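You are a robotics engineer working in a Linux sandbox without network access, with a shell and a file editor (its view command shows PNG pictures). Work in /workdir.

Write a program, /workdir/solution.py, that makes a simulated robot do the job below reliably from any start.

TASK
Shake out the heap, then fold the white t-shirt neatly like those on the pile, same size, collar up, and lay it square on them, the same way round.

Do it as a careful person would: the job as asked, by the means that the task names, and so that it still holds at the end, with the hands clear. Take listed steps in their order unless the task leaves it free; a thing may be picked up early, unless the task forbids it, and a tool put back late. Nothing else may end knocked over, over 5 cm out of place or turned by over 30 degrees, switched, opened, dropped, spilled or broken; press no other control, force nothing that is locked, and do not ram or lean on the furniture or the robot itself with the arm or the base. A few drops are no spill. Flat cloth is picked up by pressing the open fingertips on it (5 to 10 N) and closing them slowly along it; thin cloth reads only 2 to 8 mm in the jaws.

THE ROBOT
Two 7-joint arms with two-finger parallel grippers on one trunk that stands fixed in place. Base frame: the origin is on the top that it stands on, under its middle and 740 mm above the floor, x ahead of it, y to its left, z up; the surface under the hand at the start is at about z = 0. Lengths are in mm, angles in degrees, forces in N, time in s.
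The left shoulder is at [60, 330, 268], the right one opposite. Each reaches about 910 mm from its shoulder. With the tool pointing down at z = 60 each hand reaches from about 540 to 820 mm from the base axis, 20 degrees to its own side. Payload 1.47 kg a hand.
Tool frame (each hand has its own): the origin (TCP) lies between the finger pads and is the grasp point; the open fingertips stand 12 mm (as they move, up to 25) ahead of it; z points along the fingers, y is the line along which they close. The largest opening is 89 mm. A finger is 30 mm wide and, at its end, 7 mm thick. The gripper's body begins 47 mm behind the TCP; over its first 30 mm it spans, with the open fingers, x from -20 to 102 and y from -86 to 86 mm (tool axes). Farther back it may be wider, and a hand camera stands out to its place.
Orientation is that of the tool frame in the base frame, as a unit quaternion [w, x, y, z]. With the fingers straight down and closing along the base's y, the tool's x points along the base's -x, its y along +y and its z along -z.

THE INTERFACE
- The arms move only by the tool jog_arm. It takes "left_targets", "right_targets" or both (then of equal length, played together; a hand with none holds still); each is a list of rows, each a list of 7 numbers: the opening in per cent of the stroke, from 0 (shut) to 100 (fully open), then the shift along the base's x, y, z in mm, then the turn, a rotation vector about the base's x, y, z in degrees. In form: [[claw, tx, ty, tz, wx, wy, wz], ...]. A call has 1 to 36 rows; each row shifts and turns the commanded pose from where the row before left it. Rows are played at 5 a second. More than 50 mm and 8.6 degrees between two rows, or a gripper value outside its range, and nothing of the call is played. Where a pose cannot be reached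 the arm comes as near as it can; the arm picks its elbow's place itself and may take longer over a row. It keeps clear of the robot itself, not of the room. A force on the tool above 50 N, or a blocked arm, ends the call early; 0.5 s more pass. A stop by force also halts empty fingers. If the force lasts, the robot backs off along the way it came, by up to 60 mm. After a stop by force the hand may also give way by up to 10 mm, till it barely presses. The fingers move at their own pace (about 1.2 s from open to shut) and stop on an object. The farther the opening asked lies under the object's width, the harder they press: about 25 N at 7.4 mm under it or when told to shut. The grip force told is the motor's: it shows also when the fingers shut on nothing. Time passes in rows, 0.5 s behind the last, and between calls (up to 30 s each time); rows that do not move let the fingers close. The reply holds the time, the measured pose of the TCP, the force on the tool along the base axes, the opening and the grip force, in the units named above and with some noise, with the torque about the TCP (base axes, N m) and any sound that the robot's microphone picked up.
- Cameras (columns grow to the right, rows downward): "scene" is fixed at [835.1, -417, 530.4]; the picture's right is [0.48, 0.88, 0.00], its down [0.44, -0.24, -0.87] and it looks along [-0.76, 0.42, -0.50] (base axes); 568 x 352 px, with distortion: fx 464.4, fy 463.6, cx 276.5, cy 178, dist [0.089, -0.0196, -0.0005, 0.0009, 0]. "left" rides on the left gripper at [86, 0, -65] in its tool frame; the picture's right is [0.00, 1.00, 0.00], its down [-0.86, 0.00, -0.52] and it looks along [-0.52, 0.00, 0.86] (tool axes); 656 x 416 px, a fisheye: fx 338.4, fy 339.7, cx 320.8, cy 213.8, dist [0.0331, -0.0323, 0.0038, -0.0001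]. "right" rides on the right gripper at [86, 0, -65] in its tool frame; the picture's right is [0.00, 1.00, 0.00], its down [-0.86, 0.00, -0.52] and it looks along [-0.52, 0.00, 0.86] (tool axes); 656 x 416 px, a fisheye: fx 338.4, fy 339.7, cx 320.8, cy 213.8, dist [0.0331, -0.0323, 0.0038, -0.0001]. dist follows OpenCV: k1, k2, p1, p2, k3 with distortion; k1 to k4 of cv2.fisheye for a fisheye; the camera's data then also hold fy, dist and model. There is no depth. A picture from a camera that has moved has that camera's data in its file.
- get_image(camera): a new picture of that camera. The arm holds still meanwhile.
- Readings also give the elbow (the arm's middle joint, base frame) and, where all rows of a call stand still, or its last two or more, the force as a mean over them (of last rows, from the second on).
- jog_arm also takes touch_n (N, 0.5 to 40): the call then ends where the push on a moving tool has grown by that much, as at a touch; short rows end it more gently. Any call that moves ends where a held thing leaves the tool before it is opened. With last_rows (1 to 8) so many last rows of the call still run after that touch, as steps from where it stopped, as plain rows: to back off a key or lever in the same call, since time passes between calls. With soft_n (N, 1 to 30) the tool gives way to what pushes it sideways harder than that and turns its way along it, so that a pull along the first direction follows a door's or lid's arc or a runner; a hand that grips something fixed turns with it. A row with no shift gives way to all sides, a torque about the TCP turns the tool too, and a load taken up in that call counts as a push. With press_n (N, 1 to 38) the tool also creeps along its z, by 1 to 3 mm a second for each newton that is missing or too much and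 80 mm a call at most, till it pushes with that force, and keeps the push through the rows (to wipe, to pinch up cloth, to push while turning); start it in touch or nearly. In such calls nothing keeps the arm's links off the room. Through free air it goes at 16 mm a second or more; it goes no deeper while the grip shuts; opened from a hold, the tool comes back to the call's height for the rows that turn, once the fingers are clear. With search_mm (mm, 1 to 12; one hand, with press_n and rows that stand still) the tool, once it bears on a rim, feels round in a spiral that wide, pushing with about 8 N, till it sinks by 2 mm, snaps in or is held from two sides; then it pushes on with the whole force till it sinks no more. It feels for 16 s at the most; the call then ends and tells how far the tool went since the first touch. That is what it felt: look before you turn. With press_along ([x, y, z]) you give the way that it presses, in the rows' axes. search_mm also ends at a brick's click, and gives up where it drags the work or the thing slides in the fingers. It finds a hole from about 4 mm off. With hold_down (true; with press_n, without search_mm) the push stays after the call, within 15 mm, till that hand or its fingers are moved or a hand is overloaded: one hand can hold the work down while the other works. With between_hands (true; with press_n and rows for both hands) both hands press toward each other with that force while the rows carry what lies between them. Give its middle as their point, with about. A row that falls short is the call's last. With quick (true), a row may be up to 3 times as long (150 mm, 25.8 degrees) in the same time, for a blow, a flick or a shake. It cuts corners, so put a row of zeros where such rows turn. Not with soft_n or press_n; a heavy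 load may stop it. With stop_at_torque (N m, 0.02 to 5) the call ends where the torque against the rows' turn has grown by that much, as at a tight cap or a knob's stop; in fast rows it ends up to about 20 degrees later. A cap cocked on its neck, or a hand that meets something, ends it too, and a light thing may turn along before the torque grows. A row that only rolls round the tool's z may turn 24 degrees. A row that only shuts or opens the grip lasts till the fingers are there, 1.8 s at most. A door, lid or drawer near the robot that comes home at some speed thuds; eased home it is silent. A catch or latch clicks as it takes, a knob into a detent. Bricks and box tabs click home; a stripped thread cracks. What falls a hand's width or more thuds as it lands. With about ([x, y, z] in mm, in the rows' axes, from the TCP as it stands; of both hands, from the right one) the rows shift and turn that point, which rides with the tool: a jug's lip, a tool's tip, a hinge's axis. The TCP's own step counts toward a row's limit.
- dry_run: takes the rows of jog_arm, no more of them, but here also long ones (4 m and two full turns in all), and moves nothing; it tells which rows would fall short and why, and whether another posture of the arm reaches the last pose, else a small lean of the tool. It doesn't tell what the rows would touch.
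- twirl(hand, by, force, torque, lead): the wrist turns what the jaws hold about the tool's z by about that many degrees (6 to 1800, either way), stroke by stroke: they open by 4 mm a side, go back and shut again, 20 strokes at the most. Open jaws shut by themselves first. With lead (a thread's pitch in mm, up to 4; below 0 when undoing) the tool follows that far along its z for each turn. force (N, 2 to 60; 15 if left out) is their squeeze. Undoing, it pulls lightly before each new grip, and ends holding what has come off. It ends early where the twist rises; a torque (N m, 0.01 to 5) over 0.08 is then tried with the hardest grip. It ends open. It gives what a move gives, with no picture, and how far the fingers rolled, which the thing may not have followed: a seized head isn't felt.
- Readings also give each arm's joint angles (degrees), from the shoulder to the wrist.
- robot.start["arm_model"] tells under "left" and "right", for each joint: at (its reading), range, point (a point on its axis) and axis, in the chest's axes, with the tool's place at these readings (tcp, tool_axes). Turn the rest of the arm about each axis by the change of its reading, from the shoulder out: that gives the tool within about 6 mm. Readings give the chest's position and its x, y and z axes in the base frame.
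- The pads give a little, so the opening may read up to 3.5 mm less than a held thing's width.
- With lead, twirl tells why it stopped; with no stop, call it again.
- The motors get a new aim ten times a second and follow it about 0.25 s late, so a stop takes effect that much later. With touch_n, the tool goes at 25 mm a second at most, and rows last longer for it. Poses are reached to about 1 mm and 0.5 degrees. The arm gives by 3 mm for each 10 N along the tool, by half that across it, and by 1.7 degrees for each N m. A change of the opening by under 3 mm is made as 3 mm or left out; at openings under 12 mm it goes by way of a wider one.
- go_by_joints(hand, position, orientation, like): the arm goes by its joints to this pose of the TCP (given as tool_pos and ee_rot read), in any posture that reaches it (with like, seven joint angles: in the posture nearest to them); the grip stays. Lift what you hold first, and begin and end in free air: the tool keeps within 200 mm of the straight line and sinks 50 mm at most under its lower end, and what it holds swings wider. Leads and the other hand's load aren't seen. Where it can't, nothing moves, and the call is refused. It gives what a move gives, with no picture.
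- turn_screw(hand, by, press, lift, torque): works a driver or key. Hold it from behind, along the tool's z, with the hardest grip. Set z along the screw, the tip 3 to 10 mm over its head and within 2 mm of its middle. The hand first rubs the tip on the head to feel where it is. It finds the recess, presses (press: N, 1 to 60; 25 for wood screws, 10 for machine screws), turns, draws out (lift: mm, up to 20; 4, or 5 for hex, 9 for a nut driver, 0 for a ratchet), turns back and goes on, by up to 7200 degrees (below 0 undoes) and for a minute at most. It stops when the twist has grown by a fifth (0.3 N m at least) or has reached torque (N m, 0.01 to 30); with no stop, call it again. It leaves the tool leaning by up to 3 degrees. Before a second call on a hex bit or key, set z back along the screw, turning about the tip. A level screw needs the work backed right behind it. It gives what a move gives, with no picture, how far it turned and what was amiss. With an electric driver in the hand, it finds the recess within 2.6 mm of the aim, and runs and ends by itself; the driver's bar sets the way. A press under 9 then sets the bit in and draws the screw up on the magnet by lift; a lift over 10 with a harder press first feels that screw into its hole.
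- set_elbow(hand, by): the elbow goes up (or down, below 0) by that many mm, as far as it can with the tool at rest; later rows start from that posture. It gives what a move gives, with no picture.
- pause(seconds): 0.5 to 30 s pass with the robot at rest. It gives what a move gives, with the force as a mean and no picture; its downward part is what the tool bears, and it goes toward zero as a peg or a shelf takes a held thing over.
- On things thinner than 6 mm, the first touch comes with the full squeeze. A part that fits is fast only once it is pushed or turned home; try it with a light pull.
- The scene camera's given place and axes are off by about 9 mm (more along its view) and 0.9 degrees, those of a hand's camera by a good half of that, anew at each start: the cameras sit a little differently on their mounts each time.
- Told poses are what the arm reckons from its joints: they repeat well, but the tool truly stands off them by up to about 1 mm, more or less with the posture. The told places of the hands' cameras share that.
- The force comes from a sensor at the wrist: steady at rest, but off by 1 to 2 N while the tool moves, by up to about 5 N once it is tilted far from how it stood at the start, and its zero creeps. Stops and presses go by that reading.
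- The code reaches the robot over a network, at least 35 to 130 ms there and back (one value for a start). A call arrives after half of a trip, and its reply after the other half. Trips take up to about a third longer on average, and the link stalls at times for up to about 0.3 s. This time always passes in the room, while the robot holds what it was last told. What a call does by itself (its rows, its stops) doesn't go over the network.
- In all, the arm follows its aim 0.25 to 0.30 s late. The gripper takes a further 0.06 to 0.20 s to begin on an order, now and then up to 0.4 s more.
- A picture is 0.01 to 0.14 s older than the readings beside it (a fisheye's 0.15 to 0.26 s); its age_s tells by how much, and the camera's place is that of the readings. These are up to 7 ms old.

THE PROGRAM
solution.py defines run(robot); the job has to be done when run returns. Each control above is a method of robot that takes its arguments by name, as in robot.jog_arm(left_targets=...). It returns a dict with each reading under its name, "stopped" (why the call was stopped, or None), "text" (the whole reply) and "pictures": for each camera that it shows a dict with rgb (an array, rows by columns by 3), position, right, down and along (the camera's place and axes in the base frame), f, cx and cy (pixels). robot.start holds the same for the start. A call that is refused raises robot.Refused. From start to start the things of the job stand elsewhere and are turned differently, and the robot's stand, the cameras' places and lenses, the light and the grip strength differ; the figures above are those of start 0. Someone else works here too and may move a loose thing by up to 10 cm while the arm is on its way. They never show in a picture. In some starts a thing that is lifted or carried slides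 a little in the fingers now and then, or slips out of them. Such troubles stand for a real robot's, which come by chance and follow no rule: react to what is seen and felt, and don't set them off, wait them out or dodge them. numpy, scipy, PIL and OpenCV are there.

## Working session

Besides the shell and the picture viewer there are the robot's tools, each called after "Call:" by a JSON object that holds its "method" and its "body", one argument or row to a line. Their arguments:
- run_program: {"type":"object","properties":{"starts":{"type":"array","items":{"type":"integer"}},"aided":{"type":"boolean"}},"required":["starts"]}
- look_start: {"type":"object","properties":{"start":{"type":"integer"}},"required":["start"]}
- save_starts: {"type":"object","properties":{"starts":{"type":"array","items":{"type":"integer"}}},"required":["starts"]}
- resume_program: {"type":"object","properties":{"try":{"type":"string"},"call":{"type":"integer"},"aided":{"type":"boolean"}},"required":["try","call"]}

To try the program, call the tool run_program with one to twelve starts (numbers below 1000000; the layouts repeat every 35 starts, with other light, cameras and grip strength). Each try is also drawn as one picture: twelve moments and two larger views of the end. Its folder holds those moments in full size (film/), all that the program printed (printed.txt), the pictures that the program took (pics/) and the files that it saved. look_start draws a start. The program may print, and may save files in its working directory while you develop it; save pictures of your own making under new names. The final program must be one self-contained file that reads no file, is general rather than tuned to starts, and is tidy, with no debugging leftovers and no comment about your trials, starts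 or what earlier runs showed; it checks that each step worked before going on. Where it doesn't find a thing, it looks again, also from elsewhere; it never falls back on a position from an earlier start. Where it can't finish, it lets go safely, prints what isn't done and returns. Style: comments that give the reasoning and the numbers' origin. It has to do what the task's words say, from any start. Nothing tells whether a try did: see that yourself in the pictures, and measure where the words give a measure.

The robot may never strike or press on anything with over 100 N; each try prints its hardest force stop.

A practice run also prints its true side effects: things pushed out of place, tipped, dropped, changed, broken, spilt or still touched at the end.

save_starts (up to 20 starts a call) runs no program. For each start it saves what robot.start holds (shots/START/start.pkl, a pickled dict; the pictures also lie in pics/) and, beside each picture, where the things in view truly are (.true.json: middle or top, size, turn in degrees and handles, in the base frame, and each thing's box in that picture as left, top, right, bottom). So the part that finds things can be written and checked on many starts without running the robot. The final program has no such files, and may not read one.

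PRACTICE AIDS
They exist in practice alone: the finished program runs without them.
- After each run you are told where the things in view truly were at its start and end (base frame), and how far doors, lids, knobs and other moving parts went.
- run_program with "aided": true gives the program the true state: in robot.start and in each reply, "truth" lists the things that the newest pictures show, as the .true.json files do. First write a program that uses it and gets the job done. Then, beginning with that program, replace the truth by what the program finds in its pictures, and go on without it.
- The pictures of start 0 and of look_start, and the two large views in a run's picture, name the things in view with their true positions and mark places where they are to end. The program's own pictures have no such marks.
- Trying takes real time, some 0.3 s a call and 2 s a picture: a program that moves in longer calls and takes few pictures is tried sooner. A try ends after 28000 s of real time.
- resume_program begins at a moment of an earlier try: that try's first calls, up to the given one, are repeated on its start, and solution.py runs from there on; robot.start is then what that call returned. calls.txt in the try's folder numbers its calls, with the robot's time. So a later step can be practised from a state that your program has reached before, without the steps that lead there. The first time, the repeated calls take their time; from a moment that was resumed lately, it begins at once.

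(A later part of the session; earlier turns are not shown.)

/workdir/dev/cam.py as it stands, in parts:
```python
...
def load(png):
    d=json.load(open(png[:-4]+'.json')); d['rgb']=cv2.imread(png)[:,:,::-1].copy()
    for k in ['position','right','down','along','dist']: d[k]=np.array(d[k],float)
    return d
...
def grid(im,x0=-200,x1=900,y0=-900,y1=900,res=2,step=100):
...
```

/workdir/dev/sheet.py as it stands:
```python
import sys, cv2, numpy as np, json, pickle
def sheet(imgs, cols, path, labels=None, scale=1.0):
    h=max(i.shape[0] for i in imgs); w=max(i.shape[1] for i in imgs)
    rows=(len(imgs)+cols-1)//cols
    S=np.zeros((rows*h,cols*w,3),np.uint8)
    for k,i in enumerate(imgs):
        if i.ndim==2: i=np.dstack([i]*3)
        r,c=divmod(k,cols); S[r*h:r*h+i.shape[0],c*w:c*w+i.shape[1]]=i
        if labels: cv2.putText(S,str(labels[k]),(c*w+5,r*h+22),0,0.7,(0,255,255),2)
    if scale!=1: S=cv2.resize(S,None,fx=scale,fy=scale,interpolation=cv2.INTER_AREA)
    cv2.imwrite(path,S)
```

Call:
{"method": "run_program", "body": {
  "starts": [10]
}}

```text
start 10: the program ran to its end; ended at 12 s after 60 calls; force stops 0; side effects: none; picture: runs/006_start10/film.png
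truly, at the start (base frame, mm): white t-shirt middle [386.0, -20.0, 36.0], its own corners (two of the hem, then the upper outer ends) [[399.0, -89.0, 2.0], [369.0, -44.0, 2.0], [384.0, 88.0, 1.0], [463.0, -47.0, 11.0]], the middle of its top edge [393.0, 18.0, 40.0], 16% lying open; folded grey t-shirt middle [403.0, -413.0, 31.0], turned 116.0 degrees; folded black t-shirt middle [400.0, -406.0, 10.0], turned 113.0 degrees
truly, at the end (base frame, mm): white t-shirt middle [386.0, -20.0, 36.0], its own corners (two of the hem, then the upper outer ends) [[399.0, -89.0, 2.0], [369.0, -44.0, 2.0], [384.0, 88.0, 1.0], [463.0, -47.0, 11.0]], the middle of its top edge [393.0, 18.0, 40.0], 16% lying open; folded grey t-shirt middle [403.0, -413.0, 31.0], turned 116.0 degrees; folded black t-shirt middle [400.0, -406.0, 10.0], turned 113.0 degrees
```

```bash
cd /workdir; cut -c1-260 runs/006_start10/log.txt | sed 's/hand would fall short//g; s/no clear posture reaches the last pose from here/NOPOST/g'
```

```text
left [0.6, -28.7, -0.5, 115.5, -0.1, 92.9, 0.2] 3.8 [380.0, 330.1, 400.5] [0.001, 1.0, 0.001, 0.003]
right [1.3, -28.5, -1.0, 115.3, -0.3, 93.1, 0.5] 7.3 [380.4, -330.1, 400.2] [-0.002, 1.0, -0.001, 0.001]
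near 180 25 260 every row is in reach 0.34
near 180 25 230 every row is in reach 0.11
near 180 25 200 every row is in reach 0.47
near 180 25 170 left : row 2 (row 2: joint 4 at its end (1 is at the shoulder); short by 10.0 mm and 0.0 degrees; another posture of the arm reaches the last pose) 0.48
near 90 25 260 every row is in reach 0.10
near 90 25 230 every row is in reach 0.10
near 90 25 200 every row is in reach 0.11
near 90 25 170 left : row 2 (row 2: joint 4 at its end (1 is at the shoulder); short by 10.0 mm and 0.0 degrees; another posture of the arm reaches the last pose) 0.51
near 270 25 260 every row is in reach 0.10
near 270 25 230 every row is in reach 0.11
near 270 25 200 every row is in reach 0.49
near 270 25 170 left : row 2 (row 2: joint 4 at its end (1 is at the shoulder); short by 10.0 mm and 0.0 degrees; another posture of the arm reaches the last pose) 0.50
pole 200 every row is in reach 0.11
pole 160 every row is in reach 0.11
pole 130 every row is in reach 0.11
pole 100 left : row 2 (row 2: the arm would meet the robot's body; short by 21.0 mm and 5.0 degrees; NOPOST) 0.68
side by side, jaws along x, cams out 240 every row is in reach 0.16
side by side, jaws along y 240 every row is in reach 0.15
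side by side, jaws along x, cams in 240 every row is in reach 0.16
side by side, jaws along x, cams out 200 every row is in reach 0.15
side by side, jaws along y 200 every row is in reach 0.15
side by side, jaws along x, cams in 200 every row is in reach 0.15
side by side, jaws along x, cams out 170 every row is in reach 0.16
side by side, jaws along y 170 every row is in reach 0.16
side by side, jaws along x, cams in 170 every row is in reach 0.16
side by side, jaws along x, cams out 140 every row is in reach 0.16
side by side, jaws along y 140 every row is in reach 0.15
side by side, jaws along x, cams in 140 every row is in reach 0.16
side by side, jaws along x, cams out 110 every row is in reach 0.16
side by side, jaws along y 110 every row is in reach 0.16
side by side, jaws along x, cams in 110 every row is in reach 0.16
side by side, jaws along x, cams out 80 every row is in reach 0.67
side by side, jaws along y 80 every row is in reach 0.65
side by side, jaws along x, cams in 80 every row is in reach 0.17
tandem right near 0 200 560 every row is in reach 0.18
tandem right near 0 200 560 every row is in reach 0.17
tandem right near 0 260 560 every row is in reach 0.17
tandem right near 0 260 560 every row is in reach 0.18
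tandem right near 0 300 500 every row is in reach 0.16
tandem right near 0 300 500 every row is in reach 0.16
tandem right near 100 200 560 every row is in reach 0.18
tandem right near -100 200 560 every row is in reach 0.17
tandem right near 100 260 560 every row is in reach 0.18
tandem right near -100 260 560 every row is in reach 0.18
tandem right near 100 300 500 every row is in reach 0.17
tandem right near -100 300 500 every row is in reach 0.17
tandem right near 200 200 560 every row is in reach 0.18
tandem right near -200 200 560 left : row 2 (row 2: the arm is stretched; short by 7.0 mm and 0.0 degrees; NOPOST; it does with the tool turned by [-11.0, -11.0, 0.0] degrees about the base axes) 1
tandem right near 200 260 560 every row is in reach 0.18
tandem right near -200 260 560 left : row 2 (row 2: the arm is stretched; short by 7.0 mm and 0.0 degrees; NOPOST; it does with the tool turned by [-11.0, -11.0, 0.0] degrees about the base axes) 0
tandem right near 200 300 500 every row is in reach 0.17
tandem right near -200 300 500 every row is in reach 0.17
tandem right near 300 200 560 right : row 2 (row 2: the arm would meet the robot's body; short by 28.0 mm and 0.0 degrees; NOPOST; it does with the tool turned by [21.0, 21.0, 0.0] degrees about th
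tandem right near -300 200 560 left : row 2 (row 2: the arm is stretched; short by 107.0 mm and 0.0 degrees; NOPOST)
right : row 2 (row 2: the arm would meet the robot's body; short by 40.0 mm and 0.0 degrees; NOPOST; it does with the tool turned by [0.0, 30.0, 0.0] degrees about the base axes) 2.25
tandem right near 300 260 560 every row is in reach 0.19
tandem right near -300 260 560 left : row 2 (row 2: the arm is stretched; short by 107.0 mm and 0.0 degrees; NOPOST) 0.98
tandem right near 300 300 500 every row is in reach 0.18
tandem right near -300 300 500 left : row 2 (row 2: the arm is stretched; short by 55.0 mm and 0.0 degrees; NOPOST; it does with the tool turned by [-21.0, -21.0, 0.0] degrees about the base axes) 
```

```bash
cd /workdir
cat > dev/lib1.py <<'E'
import numpy as np, cv2, time, pickle, json
from scipy.spatial.transform import Rotation as Rot
DOWN=Rot.from_quat([0,1,0,0])
SH={'left':np.array([60,330.]),'right':np.array([60,-330.])}
HANDS=('left','right')
def rot_of(q):
    "q=[x,y,z,yaw,leanx,leany]; lean: fingers point toward +x/+y by so many degrees"
    return Rot.from_rotvec([q[5],-q[4],0],degrees=True)*Rot.from_euler('z',q[3],degrees=True)*DOWN
def az(d): return np.degrees(np.arctan2(d[1],d[0]))
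def uv(a): return np.array([np.cos(np.radians(a)),np.sin(np.radians(a))])
def heading(h,p): return az(np.array(p[:2])-SH[h])
def yaw_for(h,p,close_az,pref=None):
    mid=heading(h,p)+180 if pref is None else pref
    return mid+(close_az-90-mid+90)%180-90
def white(r): return [t for t in r['truth'] if 'white' in t['name']][0]
class Bot:
    def __init__(s,robot,q=None):
        s.r=robot; s.last=robot.start; s.claw={h:(100. if s.last[h+'_width']>20 else 0.) for h in HANDS}; s.t0=time.time(); s.f=open('log.txt','w'); s.W=None; s.q={}; s.calls=0
        if 'truth' in s.last: s.W=white(s.last)
        for h in HANDS:
            R=s.rot(h); z=R.apply([0,0,1]); ang=np.degrees(np.arccos(np.clip(-z[2],-1,1))); l=z[:2]/(np.linalg.norm(z[:2])+1e-9)*ang
            x=(Rot.from_rotvec([l[1],-l[0],0],degrees=True).inv()*R).apply([-1,0,0]); mid=heading(h,s.pos(h))+180
            s.q[h]=np.array([*s.pos(h),mid+(az(x)-mid+180)%360-180,*l])
    def say(s,*a): print(*a,file=s.f,flush=True)
    def pos(s,h): return np.array(s.last[h+'_tool_pos'],float)
    def rot(s,h):
        w,x,y,z=s.last[h+'_ee_rot']; return Rot.from_quat([x,y,z,w])
    def note(s,r,tag):
        s.calls+=1
        s.last={**s.last,**r}
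        r=s.last
        if 'truth' in r:
            try: s.W=white(r)
            except IndexError: pass
        i=lambda v:str([round(x) for x in v]).replace(' ','')
        s.say(f"{s.calls} [{time.time()-s.t0:4.0f}] t={r['time']:.1f} {tag} L{i(r['left_tool_pos'])} w{r['left_width']} F{i(r['left_contact_force'])} e{i(r['left_elbow'])} R{i(r['right_tool_pos'])} w{r['right_width']} F{i(r['right_contact_force'])} e{i(r['right_elbow'])} {r['stopped'] or ''}",*[l for l in r['text'].split('\n') if 'out of reach' in l])
        if s.W and tag.startswith(('pic','T')): s.say('      own',[i(c) for c in s.W['own_corners']],'neck',i(s.W['neck']),'open',s.W['lies_open'],'top',s.W['top_z'])
    def home(s):
        for h in HANDS:
            s.note(s.r.go_by_joints(hand=h,position=[400,SH[h][1],400],orientation=[0,1,0,0],like=[0,0,0,90,0,90,0]),'home')
            s.q[h]=np.array([400,SH[h][1],400,180,0,0.])
    def jog(s,rows,tag='',**kw):
        n=len(next(iter(rows.values())))
        for i in range(0,n,36):
            s.note(s.r.jog_arm(**{h+'_targets':[list(map(float,x)) for x in v[i:i+36]] for h,v in rows.items()},**kw),tag)
            if s.last['stopped']: break
        return s.last
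    def path(s,paths,step=48,turn=8.2,tag='',hold=0,**kw):
        cur={h:s.q[h].copy() for h in paths}; rows={h:[] for h in paths}; R={h:s.rot(h) for h in paths}
        for h in paths: cur[h][:3]=s.pos(h)
        for k in range(len(next(iter(paths.values())))):
            tg={h:np.array(list(paths[h][k])+list(cur[h][len(paths[h][k]):]),float) for h in paths}
            n=max(1,int(np.ceil(max(max(np.linalg.norm((tg[h]-cur[h])[:3])/step,np.linalg.norm((tg[h]-cur[h])[3:])/turn) for h in paths))))
            while True:
                new={}; ok=True
                for h in paths:
                    new[h]=[]; R0=R[h]
                    for j in range(1,n+1):
                        R1=rot_of(cur[h]+(tg[h]-cur[h])*j/n); w=(R1*R0.inv()).as_rotvec(degrees=True); R0=R1
                        ok&=np.linalg.norm(w)<turn+0.35; new[h].append([s.claw[h],*((tg[h]-cur[h])[:3]/n),*w])
                if ok or n>100: break
                n+=1
            for h in paths: rows[h]+=new[h]; cur[h]=tg[h]; R[h]=rot_of(tg[h])
        for h in paths: rows[h]+=[[s.claw[h],0,0,0,0,0,0]]*hold; s.q[h]=cur[h]
        return s.jog(rows,tag,**kw)
    def grip(s,hs,c,n=1,**kw):
        rows={}
        for h in hs:
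            rows[h]=[[x,0,0,0,0,0,0] for x in np.linspace(s.claw[h],c,n+1)[1:]]; s.claw[h]=c
        return s.jog(rows,'grip',**kw)
    def look(s,c,tag=''):
        r=s.r.get_image(camera=c); s.note(r,'pic '+c+' '+tag)
        return r['pictures'][c]
    def pinch(s,T,op=50,n=2,force=7,z=34):
        "T: hand -> (xy, close_az[, yaw pref[, lean]])"
        P={}
        for h,t in T.items():
            s.claw[h]=op; y=yaw_for(h,t[0],t[1],t[2] if len(t)>2 else None); l=t[3] if len(t)>3 else (0,0)
            P[h]=[[*t[0],160,y,*l],[*t[0],z,y,*l]]
        s.path(P,tag='approach')
        s.jog({h:[[op,0,0,0,0,0,0]]*4 for h in T},'press',press_n=force)
        s.grip(list(T),0,n=n,press_n=force)
    def park(s,hs=HANDS): s.path({h:[[*s.pos(h)[:2],max(150,s.pos(h)[2])],[380,SH[h][1]*1.3,400,180,0,0]] for h in hs},tag='park')
    def overview(s,h='left',y=30):
        for k in HANDS: s.claw[k]=100
        o='right' if h=='left' else 'left'
        s.path({h:[[*s.pos(h)[:2],max(150,s.pos(h)[2])],[330,y,640,180,38,0]],o:[[*s.pos(o)[:2],max(150,s.pos(o)[2])],[380,SH[o][1]*1.5,400,180,0,0]]},tag='view')
        return s.look(h,'over')
E
cat > dev/e4.py <<'E'
def sides(a,c):
    return {'left':a,'right':c} if a[1]>c[1] else {'left':c,'right':a}
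def lay(b,span,L,yc=30):
    yl,yr=yc+span/2,yc-span/2
    def both(x,z,lx,k=0): return {'left':[x,yl-k,z,yaw['left'],lx,0],'right':[x,yr+k,z,yaw['right'],lx,0]}
    yaw={h:yaw_for(h,[0,0],0,b.q[h][3]) for h in HANDS}
    yaw=b.yawgoal
    def go(seq,**kw): b.path({h:[q[h] for q in seq] for h in HANDS},**kw)
    b.path({h:[[*b.pos(h)[:2],120]] for h in HANDS})
    go([both(420,L+80,15,25)],tag='T lift')
    go([both(420,L+80,15,0)],tag='T spread',step=10)
    b.jog({h:[[0,80,0,0,0,0,0],[0,0,0,0,0,0,0],[0,-80,0,0,0,0,0],[0,0,0,0,0,0,0]]*2 for h in HANDS},'T shake',quick=True)
    b.look('scene')
    go([both(230,L+20,-25),both(230,L-40,-25),both(570,45,-25),both(590,35,-25)],tag='T lay')
    b.grip(HANDS,50)
def run(robot):
    b=Bot(robot); b.home()
    W=b.W; c=np.array(W['centre']); oc=np.array(W['own_corners'])
    k=2; d=oc[k,:2]-c[:2]; d/=np.linalg.norm(d)
    b.pinch({'left':(oc[k,:2]-15*d,az(d))})
    y=b.q['left'][3]
    b.path({'left':[[*b.pos('left')[:2],150],[400,-150,620,y,25,-35],[380,-150,520,y,20,-25],[380,260,40,y,0,0]]},tag='T strip')
    b.grip(['left'],50); b.overview()
    for (i,j,span,L) in ((2,3,455,400),(0,1,305,440)):
        oc=np.array(b.W['own_corners']); c=np.array(b.W['centre'])
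        S=sides(oc[i],oc[j]); T={}; b.yawgoal={}
        for h in HANDS:
            d=S[h][:2]-c[:2]; d/=np.linalg.norm(d); T[h]=(S[h][:2]-18*d,az(d))
        b.pinch(T)
        for h,out in (('left',90),('right',-90)):
            turn=(out-T[h][1]+180)%360-180
            b.yawgoal[h]=b.q[h][3]+turn
        lay(b,span,L); b.overview()
    b.say('done')
E
cat dev/lib1.py dev/e4.py > solution.py
```

```text
(no output)
```

Call:
{"method": "run_program", "body": {
  "starts": [10,19,35,11],
  "aided": true
}}

```text
start 10: the program ran to its end; ended at 89 s after 33 calls; force stops 0; side effects: none; picture: runs/007_start10/film.png
truly, at the start (base frame, mm): white t-shirt middle [386.0, -20.0, 36.0], its own corners (two of the hem, then the upper outer ends) [[399.0, -89.0, 2.0], [369.0, -44.0, 2.0], [384.0, 88.0, 1.0], [463.0, -47.0, 11.0]], the middle of its top edge [393.0, 18.0, 40.0], 16% lying open; folded grey t-shirt middle [403.0, -413.0, 31.0], turned 116.0 degrees; folded black t-shirt middle [400.0, -406.0, 10.0], turned 113.0 degrees
truly, at the end (base frame, mm): white t-shirt middle [375.0, 29.0, 8.0], its own corners (two of the hem, then the upper outer ends) [[596.0, -113.0, 39.0], [563.0, 183.0, 22.0], [241.0, 200.0, 29.0], [246.0, -118.0, 32.0]], the middle of its top edge [212.0, 36.0, 2.0], 72% lying open; folded grey t-shirt middle [403.0, -413.0, 31.0], turned 116.0 degrees; folded black t-shirt middle [400.0, -406.0, 10.0], turned 113.0 degrees

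start 19: the program ran to its end; ended at 94 s after 33 calls; force stops 1, the hardest at 53 N; side effects: shirt is still touched; picture: runs/007_start19/film.png
truly, at the start (base frame, mm): white t-shirt middle [415.0, -50.0, 37.0], its own corners (two of the hem, then the upper outer ends) [[401.0, 19.0, 2.0], [431.0, -26.0, 2.0], [416.0, -158.0, 1.0], [337.0, -23.0, 11.0]], the middle of its top edge [407.0, -89.0, 40.0], 16% lying open; folded grey t-shirt middle [454.0, -498.0, 31.0], turned 86.0 degrees; folded black t-shirt middle [457.0, -486.0, 10.0], turned 83.0 degrees
truly, at the end (base frame, mm): white t-shirt middle [346.0, -182.0, 294.0], its own corners (two of the hem, then the upper outer ends) [[371.0, -433.0, 400.0], [326.0, -20.0, 584.0], [349.0, -70.0, 189.0], [393.0, -342.0, 90.0]], the middle of its top edge [357.0, -93.0, 99.0], 13% lying open; folded grey t-shirt middle [454.0, -498.0, 31.0], turned 86.0 degrees; folded black t-shirt middle [457.0, -486.0, 10.0], turned 83.0 degrees

start 35: the program ran to its end; ended at 89 s after 33 calls; force stops 0; side effects: none; picture: runs/007_start35/film.png
truly, at the start (base frame, mm): white t-shirt middle [418.0, -172.0, 37.0], its own corners (two of the hem, then the upper outer ends) [[498.0, -176.0, 1.0], [418.0, -195.0, 1.0], [400.0, -71.0, 1.0], [476.0, -243.0, 3.0]], the middle of its top edge [334.0, -112.0, 2.0], 16% lying open; folded grey t-shirt middle [448.0, -506.0, 31.0], turned 97.0 degrees; folded black t-shirt middle [446.0, -502.0, 10.0], turned 94.0 degrees
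truly, at the end (base frame, mm): white t-shirt middle [370.0, 38.0, 7.0], its own corners (two of the hem, then the upper outer ends) [[571.0, -122.0, 32.0], [563.0, 192.0, 23.0], [273.0, 279.0, 16.0], [237.0, -107.0, 31.0]], the middle of its top edge [249.0, 36.0, 2.0], 77% lying open; folded grey t-shirt middle [448.0, -506.0, 31.0], turned 97.0 degrees; folded black t-shirt middle [446.0, -502.0, 10.0], turned 94.0 degrees

start 11: the program ran to its end; ended at 88 s after 33 calls; force stops 0; side effects: none; picture: runs/007_start11/film.png
truly, at the start (base frame, mm): white t-shirt middle [386.0, -70.0, 36.0], its own corners (two of the hem, then the upper outer ends) [[399.0, -139.0, 2.0], [369.0, -94.0, 2.0], [384.0, 38.0, 1.0], [463.0, -97.0, 11.0]], the middle of its top edge [393.0, -32.0, 40.0], 16% lying open; folded grey t-shirt middle [406.0, -427.0, 31.0], turned 95.0 degrees; folded black t-shirt middle [404.0, -422.0, 10.0], turned 92.0 degrees
truly, at the end (base frame, mm): white t-shirt middle [394.0, 55.0, 6.0], its own corners (two of the hem, then the upper outer ends) [[562.0, -126.0, 33.0], [559.0, 186.0, 17.0], [300.0, 262.0, 8.0], [253.0, -183.0, 8.0]], the middle of its top edge [187.0, 77.0, 2.0], 76% lying open; folded grey t-shirt middle [406.0, -427.0, 31.0], turned 95.0 degrees; folded black t-shirt middle [404.0, -422.0, 10.0], turned 92.0 degrees
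```

```bash
cd /workdir; cut -c1-250 runs/007_start10/log.txt; cat > dev/ov.py <<'E'
import sys,glob; sys.path.insert(0,'dev')
from sheet import *; from cam import *
def ov(pat,out='out/a.png',cols=4,res=2,cam='left',box=(50,750,-450,500)):
    ims=[];lab=[]
    for r in sorted(glob.glob(pat)):
        for f in sorted(glob.glob(r+'/pics/*.png')):
            if 'scene' in f or f.split('/')[-1].startswith('000'): continue
            p=load(f)
            if p['position'][2]<450: continue
            im,ok=top(p,*box,res=res); ims.append(grid(im,*box,res=res)[:,:,::-1]); lab.append(r.split('start')[-1]+':'+f.split('/')[-1][:3])
    sheet(ims,cols,out,lab)
if __name__=='__main__': ov(sys.argv[1],cols=int(sys.argv[2]))
E
python3 dev/ov.py 'runs/007_*' 3
```

```text
1 [   2] t=3.8 home L[399,330,400] w88.8 F[0,0,0] e[-15,331,556] R[360,-154,354] w88.8 F[0,0,0] e[28,-416,551] 
2 [   3] t=7.3 home L[400,330,400] w88.8 F[0,0,0] e[-15,331,556] R[400,-330,400] w88.8 F[0,0,0] e[-15,-333,556] 
3 [   9] t=10.9 approach L[386,73,34] w44.4 F[0,0,0] e[161,285,544] R[400,-330,400] w88.8 F[0,0,0] e[-15,-333,556] 
4 [  14] t=12.3 press L[386,72,27] w45.2 F[-1,0,6] e[167,284,542] R[400,-330,400] w88.8 F[0,0,0] e[-15,-333,556] 
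5 [  25] t=14.9 grip L[387,72,28] w4.8 F[-1,0,6] e[167,284,542] R[400,-330,400] w88.8 F[0,0,0] e[-15,-333,556] 
6 [  61] t=22.5 T strip L[378,261,36] w4.3 F[0,0,0] e[97,319,563] R[400,-330,400] w88.8 F[0,0,0] e[-15,-333,556] 
      own ['[385,-140,2]', '[369,-77,33]', '[370,262,9]', '[426,-183,2]'] neck [428,35,2] open 0.33 top 58.0
7 [  67] t=24.1 grip L[378,261,36] w44.4 F[0,0,0] e[97,319,563] R[400,-330,400] w88.8 F[0,0,0] e[-15,-333,556] 
8 [  70] t=27.7 view L[331,30,639] w88.8 F[0,-1,0] e[-9,288,555] R[380,-495,400] w88.8 F[0,0,0] e[-6,-339,558] 
9 [  73] t=27.7 pic left over L[331,30,639] w88.8 F[0,-1,0] e[-9,288,555] R[380,-495,400] w88.8 F[0,0,0] e[-6,-339,558] 
      own ['[385,-141,2]', '[370,-78,32]', '[372,269,3]', '[426,-183,2]'] neck [428,34,2] open 0.33 top 57.0
10 [  76] t=31.4 approach L[370,250,34] w44.4 F[0,0,0] e[94,318,564] R[421,-166,34] w44.8 F[0,0,1] e[149,-299,550] 
11 [  81] t=32.8 press L[372,249,27] w45.2 F[-1,0,7] e[103,317,562] R[421,-166,28] w45.2 F[-1,0,5] e[155,-298,548] 
12 [ 121] t=39.6 grip L[373,249,29] w6.0 F[0,-1,7] e[102,317,562] R[422,-166,29] w4.8 F[-1,0,8] e[155,-298,548] 
13 [ 128] t=40.7  L[370,249,117] w6.0 F[0,-1,0] e[13,326,562] R[420,-166,116] w4.3 F[0,1,0] e[88,-313,564] 
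14 [ 139] t=42.9 T lift L[420,234,480] w5.6 F[0,-1,0] e[-25,328,553] R[420,-173,481] w4.3 F[0,0,-1] e[-8,-328,558] 
      own ['[394,-139,120]', '[432,176,112]', '[426,234,455]', '[423,-174,452]'] neck [469,39,362] open 0.23 top 484.0
15 [ 145] t=44.1 T spread L[420,255,480] w6.4 F[0,-4,0] e[-29,329,552] R[420,-196,480] w4.3 F[0,4,0] e[-16,-331,556] 
      own ['[402,-137,131]', '[400,178,117]', '[426,256,455]', '[423,-197,452]'] neck [462,39,392] open 0.21 top 484.0
16 [ 158] t=46.3 T shake L[420,256,481] w6.4 F[0,-4,-1] e[-29,329,552] R[420,-196,480] w4.3 F[0,3,-1] e[-17,-330,556] 
      own ['[383,-135,130]', '[387,180,117]', '[426,257,455]', '[423,-197,452]'] neck [456,39,390] open 0.24 top 484.0
17 [ 159] t=46.3 pic scene  L[420,256,481] w6.4 F[0,-4,-1] e[-29,329,552] R[420,-196,480] w4.3 F[0,3,-1] e[-17,-330,556] 
      own ['[353,-139,133]', '[360,180,119]', '[426,257,455]', '[423,-197,452]'] neck [445,40,387] open 0.24 top 484.0
18 [ 184] t=50.6 T lay L[590,257,36] w6.4 F[-1,-4,1] e[308,311,432] R[590,-196,35] w4.8 F[0,3,0] e[312,-291,422] 
      own ['[242,-144,11]', '[230,181,8]', '[578,258,13]', '[574,-197,12]'] neck [528,42,4] open 0.72 top 48.0
19 [ 190] t=52.0 grip L[590,259,34] w44.4 F[0,0,0] e[308,311,431] R[590,-199,34] w44.4 F[0,0,0] e[312,-291,422] 
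20 [ 196] t=56.6 view L[330,30,641] w88.3 F[0,-1,0] e[12,308,561] R[380,-494,401] w88.8 F[0,0,0] e[1,-328,560] 
21 [ 197] t=56.6 pic left over L[330,30,641] w88.3 F[0,-1,0] e[12,308,561] R[380,-494,401] w88.8 F[0,0,0] e[1,-328,560] 
      own ['[244,-145,11]', '[231,181,8]', '[586,271,1]', '[573,-201,1]'] neck [523,47,2] open 0.74 top 29.0
22 [ 203] t=61.9 approach L[245,171,35] w44.4 F[0,0,0] e[44,376,562] R[259,-135,34] w44.8 F[0,0,0] e[54,-328,566] 
23 [ 208] t=63.2 press L[246,170,26] w44.4 F[0,0,4] e[54,363,564] R[260,-134,25] w45.2 F[0,0,4] e[64,-319,565] 
24 [ 235] t=69.8 grip L[248,169,27] w4.1 F[0,-1,7] e[54,363,564] R[260,-133,27] w3.6 F[0,1,7] e[62,-320,566] 
25 [ 240] t=70.9  L[245,171,117] w4.1 F[0,-1,0] e[-20,453,527] R[258,-136,116] w3.6 F[0,1,-1] e[-17,-386,550] 
26 [ 251] t=73.6 T lift L[420,156,521] w4.1 F[0,-1,0] e[60,383,561] R[419,-97,521] w3.2 F[0,0,0] e[62,-333,566] 
      own ['[416,-97,509]', '[421,158,506]', '[449,209,138]', '[427,-158,148]'] neck [481,39,56] open 0.22 top 518.0
27 [ 256] t=74.8 T spread L[419,182,520] w4.1 F[1,-3,0] e[52,399,557] R[420,-122,519] w3.6 F[0,3,0] e[51,-345,565] 
      own ['[417,-122,508]', '[420,183,505]', '[425,203,134]', '[409,-161,145]'] neck [456,35,59] open 0.17 top 517.0
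28 [ 265] t=77.0 T shake L[419,183,519] w4.1 F[0,-3,0] e[52,404,556] R[419,-122,520] w3.6 F[0,3,0] e[49,-346,565] 
      own ['[415,-122,508]', '[419,184,505]', '[453,180,128]', '[422,-140,143]'] neck [433,33,56] open 0.15 top 517.0
29 [ 266] t=77.0 pic scene  L[419,183,519] w4.1 F[0,-3,0] e[52,404,556] R[419,-122,520] w3.6 F[0,3,0] e[49,-346,565] 
      own ['[415,-123,508]', '[419,184,504]', '[432,180,128]', '[403,-140,141]'] neck [424,31,55] open 0.13 top 517.0
30 [ 283] t=81.5 T lay L[590,180,36] w4.1 F[0,-2,0] e[303,241,414] R[591,-122,36] w3.6 F[-1,2,0] e[305,-221,397] 
      own ['[581,-123,30]', '[581,181,24]', '[240,198,28]', '[246,-118,32]'] neck [212,36,2] open 0.72 top 43.0
31 [ 288] t=83.0 grip L[590,182,34] w44.0 F[0,0,0] e[304,241,414] R[591,-124,35] w44.0 F[0,0,0] e[305,-222,398] 
32 [ 295] t=89.2 view L[329,31,640] w88.8 F[0,-1,0] e[43,327,565] R[379,-496,400] w88.8 F[0,0,0] e[-18,-382,550] 
33 [ 297] t=89.2 pic left over L[329,31,640] w88.8 F[0,-1,0] e[43,327,565] R[379,-496,400] w88.8 F[0,0,0] e[-18,-382,550] 
      own ['[596,-113,39]', '[563,183,22]', '[241,200,29]', '[246,-118,32]'] neck [212,36,2] open 0.72 top 43.0
done
```

View /workdir/out/a.png

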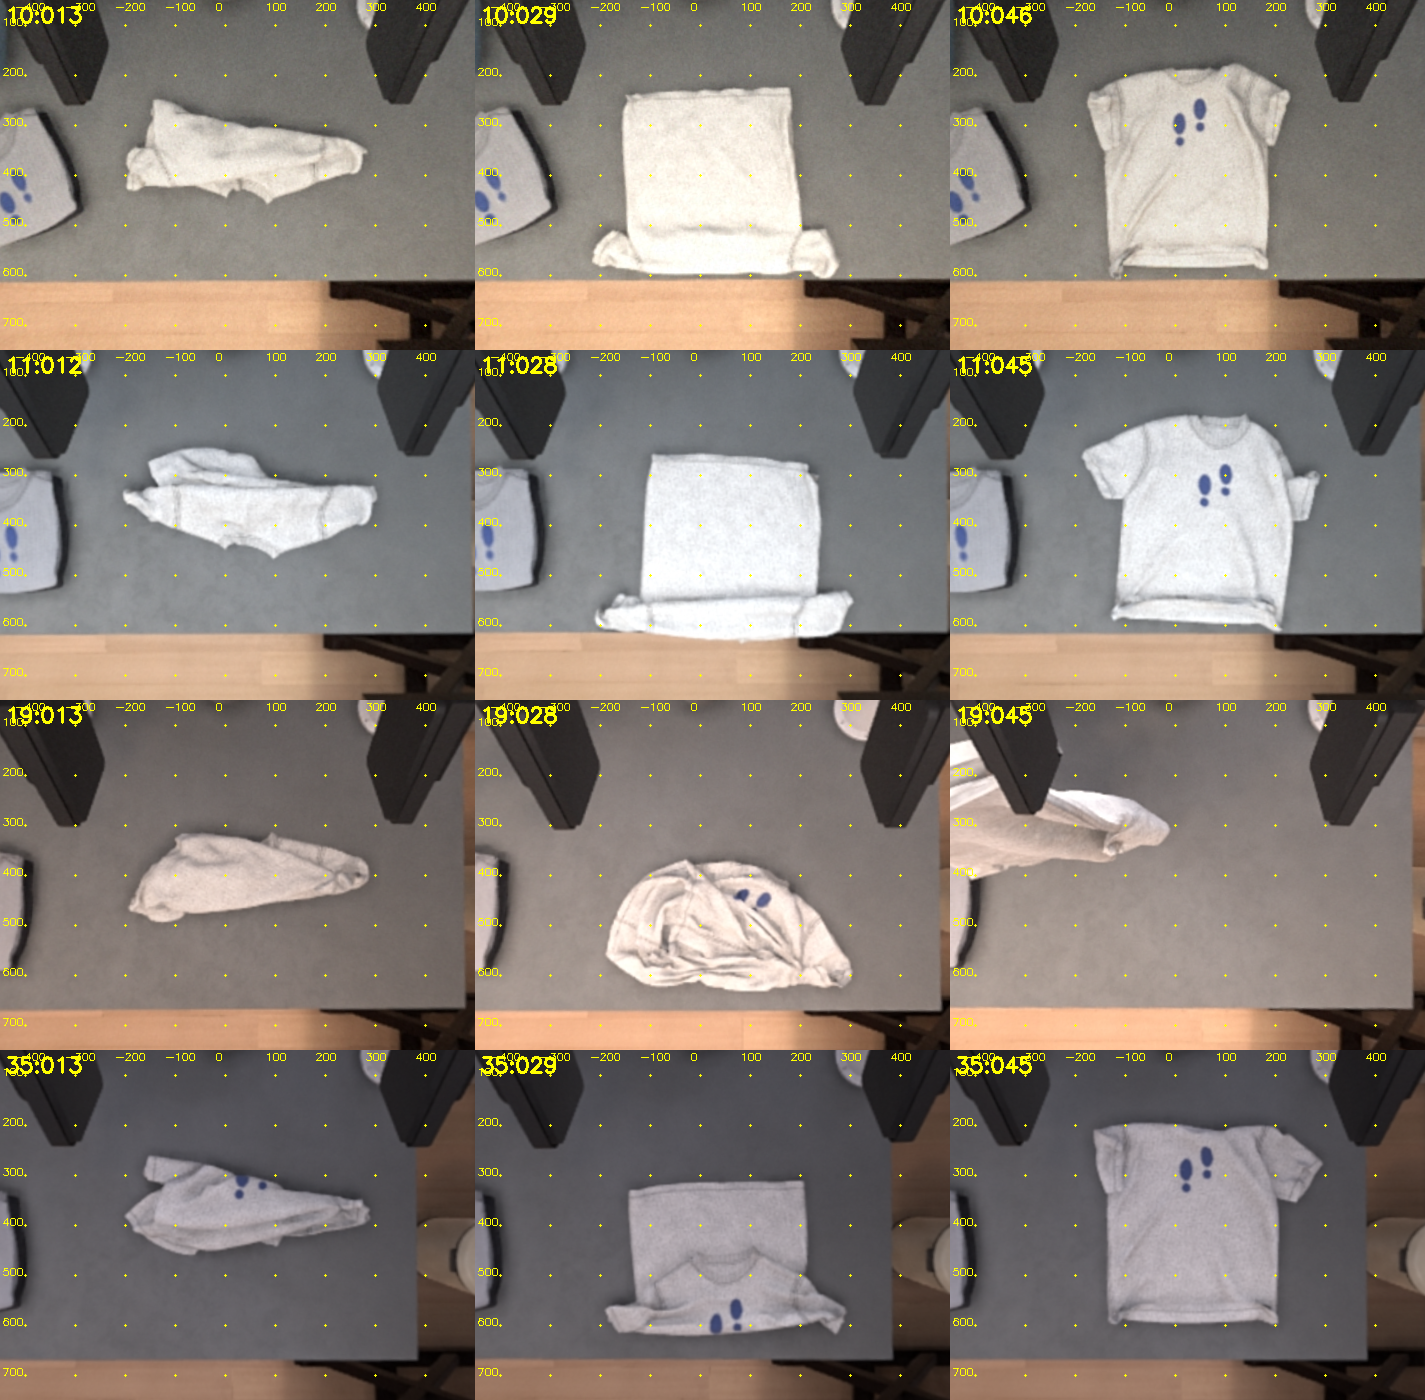

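```bash
cd /workdir
cat > dev/e5.py <<'E'
def run(robot):
    b=Bot(robot)
    b.q['left'][3]=0; b.q['right'][3]=360
    b.path({'left':[[350,230,450,120,10,0],[340,190,630,180,28,0]],'right':[[350,-190,450,240,10,0],[340,-190,630,180,28,0]]},tag='view')
    b.look('left'); b.look('right')
    b.say(b.last['text'])
E
cat dev/lib1.py dev/e5.py > solution.py
```

```text
(no output)
```

Call:
{"method": "run_program", "body": {
  "starts": [0,4,6,7,8,22,23,27,28,30,33,16],
  "aided": true
}}

```text
start 0: the program ran to its end; ended at 6 s after 3 calls; force stops 0; side effects: none; picture: runs/008_start0/film.png
truly, at the start (base frame, mm): white t-shirt middle [418.0, -172.0, 37.0], its own corners (two of the hem, then the upper outer ends) [[498.0, -176.0, 1.0], [418.0, -195.0, 1.0], [400.0, -71.0, 1.0], [476.0, -243.0, 3.0]], the middle of its top edge [334.0, -112.0, 2.0], 16% lying open; folded grey t-shirt middle [448.0, -506.0, 31.0], turned 97.0 degrees; folded black t-shirt middle [446.0, -502.0, 10.0], turned 94.0 degrees
truly, at the end (base frame, mm): white t-shirt middle [418.0, -172.0, 37.0], its own corners (two of the hem, then the upper outer ends) [[498.0, -176.0, 1.0], [418.0, -195.0, 1.0], [400.0, -71.0, 1.0], [476.0, -243.0, 3.0]], the middle of its top edge [334.0, -112.0, 2.0], 16% lying open

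start 4: the program ran to its end; ended at 3 s after 3 calls; force stops 0; side effects: none; picture: runs/008_start4/film.png
truly, at the start (base frame, mm): white t-shirt middle [336.0, -170.0, 36.0], its own corners (two of the hem, then the upper outer ends) [[349.0, -239.0, 2.0], [319.0, -194.0, 2.0], [334.0, -62.0, 1.0], [413.0, -197.0, 11.0]], the middle of its top edge [343.0, -132.0, 40.0], 16% lying open; folded grey t-shirt middle [367.0, -596.0, 31.0], turned 96.0 degrees; folded black t-shirt middle [364.0, -592.0, 10.0], turned 93.0 degrees
truly, at the end (base frame, mm): white t-shirt middle [336.0, -170.0, 36.0], its own corners (two of the hem, then the upper outer ends) [[349.0, -239.0, 2.0], [319.0, -194.0, 2.0], [334.0, -62.0, 1.0], [413.0, -197.0, 11.0]], the middle of its top edge [343.0, -132.0, 40.0], 16% lying open

start 6: the program ran to its end; ended at 3 s after 3 calls; force stops 0; side effects: none; picture: runs/008_start6/film.png
truly, at the start (base frame, mm): white t-shirt middle [131.0, 151.0, 36.0], its own corners (two of the hem, then the upper outer ends) [[92.0, 93.0, 2.0], [103.0, 146.0, 2.0], [206.0, 229.0, 1.0], [167.0, 78.0, 11.0]], the middle of its top edge [164.0, 173.0, 40.0], 16% lying open; folded grey t-shirt middle [330.0, 410.0, 31.0], turned -139.0 degrees; folded black t-shirt middle [319.0, 404.0, 10.0], turned -142.0 degrees
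truly, at the end (base frame, mm): white t-shirt middle [131.0, 151.0, 36.0], its own corners (two of the hem, then the upper outer ends) [[92.0, 93.0, 2.0], [103.0, 146.0, 2.0], [206.0, 229.0, 1.0], [167.0, 78.0, 11.0]], the middle of its top edge [164.0, 173.0, 40.0], 16% lying open; folded grey t-shirt middle [330.0, 410.0, 31.0], turned -139.0 degrees; folded black t-shirt middle [319.0, 404.0, 10.0], turned -142.0 degrees

start 7: the program ran to its end; ended at 5 s after 3 calls; force stops 0; side effects: none; picture: runs/008_start7/film.png
truly, at the start (base frame, mm): white t-shirt middle [368.0, -22.0, 37.0], its own corners (two of the hem, then the upper outer ends) [[448.0, -26.0, 1.0], [368.0, -45.0, 1.0], [350.0, 79.0, 1.0], [426.0, -93.0, 3.0]], the middle of its top edge [284.0, 38.0, 2.0], 16% lying open; folded grey t-shirt middle [382.0, -460.0, 31.0], turned 90.0 degrees; folded black t-shirt middle [384.0, -451.0, 10.0], turned 87.0 degrees
truly, at the end (base frame, mm): white t-shirt middle [368.0, -22.0, 37.0], its own corners (two of the hem, then the upper outer ends) [[448.0, -26.0, 1.0], [368.0, -45.0, 1.0], [350.0, 79.0, 1.0], [426.0, -93.0, 3.0]], the middle of its top edge [284.0, 38.0, 2.0], 16% lying open

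start 8: the program ran to its end; ended at 6 s after 3 calls; force stops 0; side effects: none; picture: runs/008_start8/film.png
truly, at the start (base frame, mm): white t-shirt middle [386.0, -70.0, 36.0], its own corners (two of the hem, then the upper outer ends) [[399.0, -139.0, 2.0], [369.0, -94.0, 2.0], [384.0, 38.0, 1.0], [463.0, -97.0, 11.0]], the middle of its top edge [393.0, -32.0, 40.0], 16% lying open; folded grey t-shirt middle [423.0, -436.0, 31.0], turned 100.0 degrees; folded black t-shirt middle [421.0, -435.0, 10.0], turned 97.0 degrees
truly, at the end (base frame, mm): white t-shirt middle [386.0, -70.0, 36.0], its own corners (two of the hem, then the upper outer ends) [[399.0, -139.0, 2.0], [369.0, -94.0, 2.0], [384.0, 38.0, 1.0], [463.0, -97.0, 11.0]], the middle of its top edge [393.0, -32.0, 40.0], 16% lying open

start 22: the program ran to its end; ended at 5 s after 3 calls; force stops 0; side effects: none; picture: runs/008_start22/film.png
truly, at the start (base frame, mm): white t-shirt middle [318.0, -22.0, 37.0], its own corners (two of the hem, then the upper outer ends) [[398.0, -26.0, 1.0], [318.0, -45.0, 1.0], [300.0, 79.0, 1.0], [376.0, -93.0, 3.0]], the middle of its top edge [234.0, 38.0, 2.0], 16% lying open; folded grey t-shirt middle [341.0, -323.0, 31.0], turned 93.0 degrees; folded black t-shirt middle [341.0, -317.0, 10.0], turned 91.0 degrees
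truly, at the end (base frame, mm): white t-shirt middle [318.0, -22.0, 37.0], its own corners (two of the hem, then the upper outer ends) [[398.0, -26.0, 1.0], [318.0, -45.0, 1.0], [300.0, 79.0, 1.0], [376.0, -93.0, 3.0]], the middle of its top edge [234.0, 38.0, 2.0], 16% lying open

start 23: the program ran to its end; ended at 3 s after 3 calls; force stops 0; side effects: none; picture: runs/008_start23/film.png
truly, at the start (base frame, mm): white t-shirt middle [418.0, -122.0, 37.0], its own corners (two of the hem, then the upper outer ends) [[498.0, -126.0, 1.0], [418.0, -145.0, 1.0], [400.0, -21.0, 1.0], [476.0, -193.0, 3.0]], the middle of its top edge [334.0, -62.0, 2.0], 16% lying open; folded grey t-shirt middle [488.0, -553.0, 31.0], turned 85.0 degrees; folded black t-shirt middle [491.0, -541.0, 10.0], turned 83.0 degrees
truly, at the end (base frame, mm): white t-shirt middle [418.0, -122.0, 37.0], its own corners (two of the hem, then the upper outer ends) [[498.0, -126.0, 1.0], [418.0, -145.0, 1.0], [400.0, -21.0, 1.0], [476.0, -193.0, 3.0]], the middle of its top edge [334.0, -62.0, 2.0], 16% lying open

start 27: the program ran to its end; ended at 3 s after 3 calls; force stops 0; side effects: none; picture: runs/008_start27/film.png
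truly, at the start (base frame, mm): white t-shirt middle [131.0, 151.0, 36.0], its own corners (two of the hem, then the upper outer ends) [[92.0, 93.0, 2.0], [103.0, 146.0, 2.0], [206.0, 229.0, 1.0], [167.0, 78.0, 11.0]], the middle of its top edge [164.0, 173.0, 40.0], 16% lying open; folded grey t-shirt middle [329.0, 457.0, 31.0], turned -137.0 degrees; folded black t-shirt middle [320.0, 452.0, 10.0], turned -140.0 degrees
truly, at the end (base frame, mm): white t-shirt middle [131.0, 151.0, 36.0], its own corners (two of the hem, then the upper outer ends) [[92.0, 93.0, 2.0], [103.0, 146.0, 2.0], [206.0, 229.0, 1.0], [167.0, 78.0, 11.0]], the middle of its top edge [164.0, 173.0, 40.0], 16% lying open; folded grey t-shirt middle [329.0, 457.0, 31.0], turned -137.0 degrees; folded black t-shirt middle [320.0, 452.0, 10.0], turned -140.0 degrees

start 28: the program ran to its end; ended at 3 s after 3 calls; force stops 0; side effects: none; picture: runs/008_start28/film.png
truly, at the start (base frame, mm): white t-shirt middle [131.0, 151.0, 36.0], its own corners (two of the hem, then the upper outer ends) [[92.0, 93.0, 2.0], [103.0, 146.0, 2.0], [206.0, 229.0, 1.0], [167.0, 78.0, 11.0]], the middle of its top edge [164.0, 173.0, 40.0], 16% lying open; folded grey t-shirt middle [343.0, 423.0, 31.0], turned -142.0 degrees; folded black t-shirt middle [331.0, 415.0, 10.0], turned -145.0 degrees
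truly, at the end (base frame, mm): white t-shirt middle [131.0, 151.0, 36.0], its own corners (two of the hem, then the upper outer ends) [[92.0, 93.0, 2.0], [103.0, 146.0, 2.0], [206.0, 229.0, 1.0], [167.0, 78.0, 11.0]], the middle of its top edge [164.0, 173.0, 40.0], 16% lying open; folded grey t-shirt middle [343.0, 423.0, 31.0], turned -142.0 degrees; folded black t-shirt middle [331.0, 415.0, 10.0], turned -145.0 degrees

start 30: the program ran to its end; ended at 4 s after 3 calls; force stops 0; side effects: none; picture: runs/008_start30/film.png
truly, at the start (base frame, mm): white t-shirt middle [131.0, 151.0, 36.0], its own corners (two of the hem, then the upper outer ends) [[92.0, 93.0, 2.0], [103.0, 146.0, 2.0], [206.0, 229.0, 1.0], [167.0, 78.0, 11.0]], the middle of its top edge [164.0, 173.0, 40.0], 16% lying open; folded grey t-shirt middle [333.0, 437.0, 31.0], turned -135.0 degrees; folded black t-shirt middle [325.0, 432.0, 10.0], turned -138.0 degrees; washing basket middle [730.0, 316.0, 45.0], turned 149.0 degrees
truly, at the end (base frame, mm): white t-shirt middle [131.0, 151.0, 36.0], its own corners (two of the hem, then the upper outer ends) [[92.0, 93.0, 2.0], [103.0, 146.0, 2.0], [206.0, 229.0, 1.0], [167.0, 78.0, 11.0]], the middle of its top edge [164.0, 173.0, 40.0], 16% lying open; folded grey t-shirt middle [333.0, 437.0, 31.0], turned -135.0 degrees; folded black t-shirt middle [325.0, 432.0, 10.0], turned -138.0 degrees

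start 33: the program ran to its end; ended at 3 s after 3 calls; force stops 0; side effects: none; picture: runs/008_start33/film.png
truly, at the start (base frame, mm): white t-shirt middle [418.0, -172.0, 37.0], its own corners (two of the hem, then the upper outer ends) [[498.0, -176.0, 1.0], [418.0, -195.0, 1.0], [400.0, -71.0, 1.0], [476.0, -243.0, 3.0]], the middle of its top edge [334.0, -112.0, 2.0], 16% lying open; folded grey t-shirt middle [477.0, -551.0, 31.0], turned 103.0 degrees; folded black t-shirt middle [475.0, -550.0, 10.0], turned 100.0 degrees
truly, at the end (base frame, mm): white t-shirt middle [418.0, -172.0, 37.0], its own corners (two of the hem, then the upper outer ends) [[498.0, -176.0, 1.0], [418.0, -195.0, 1.0], [400.0, -71.0, 1.0], [476.0, -243.0, 3.0]], the middle of its top edge [334.0, -112.0, 2.0], 16% lying open

start 16: the program ran to its end; ended at 5 s after 3 calls; force stops 0; side effects: none; picture: runs/008_start16/film.png
truly, at the start (base frame, mm): white t-shirt middle [386.0, -70.0, 36.0], its own corners (two of the hem, then the upper outer ends) [[399.0, -139.0, 2.0], [369.0, -94.0, 2.0], [384.0, 38.0, 1.0], [463.0, -97.0, 11.0]], the middle of its top edge [393.0, -32.0, 40.0], 16% lying open; folded grey t-shirt middle [395.0, -410.0, 31.0], turned 69.0 degrees; folded black t-shirt middle [400.0, -405.0, 10.0], turned 66.0 degrees
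truly, at the end (base frame, mm): white t-shirt middle [386.0, -70.0, 36.0], its own corners (two of the hem, then the upper outer ends) [[399.0, -139.0, 2.0], [369.0, -94.0, 2.0], [384.0, 38.0, 1.0], [463.0, -97.0, 11.0]], the middle of its top edge [393.0, -32.0, 40.0], 16% lying open
```

```bash
cd /workdir; for s in 0 6 23; do head -1 runs/008_start$s/log.txt; grep joint runs/008_start$s/log.txt; done; python3 - <<'E'
import sys,glob; sys.path.insert(0,'dev')
from sheet import *; from cam import *
ims=[];lab=[]
for s in [0,7,22,6,27,30]:
    for f in sorted(glob.glob(f'runs/008_start{s}/pics/00[1-9]*.png')):
        if 'scene' in f: continue
        box=(-200,900,-900,900)
        ims.append(grid(top(load(f),*box,res=4)[0],*box,res=4,step=200)[:,:,::-1]); lab.append(s)
sheet(ims,4,'out/a.png',lab)
E
```

```text
1 [   3] t=5.4 view L[341,190,630] w88.8 F[0,1,-1] e[-48,295,543] R[340,-190,630] w88.8 F[0,0,0] e[-30,-350,551] 
1 [   2] t=2.8 view L[356,292,413] w88.8 F[0,0,0] e[268,124,321] R[388,-124,399] w88.8 F[0,0,0] e[5,-346,560]  left hand out of reach, approached as far as the arm can: row 10 (row 10: the arm would meet the robot's body; short by 9.0 mm and 5.0 degrees)
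1 [   2] t=2.4 view L[363,169,392] w88.8 F[0,0,0] e[-30,370,549] R[386,-272,369] w88.8 F[0,0,0] e[264,-114,279]  right hand out of reach, approached as far as the arm can: row 9 (row 9: the arm would meet the robot's body; short by 13.0 mm and 6.0 degrees)
```

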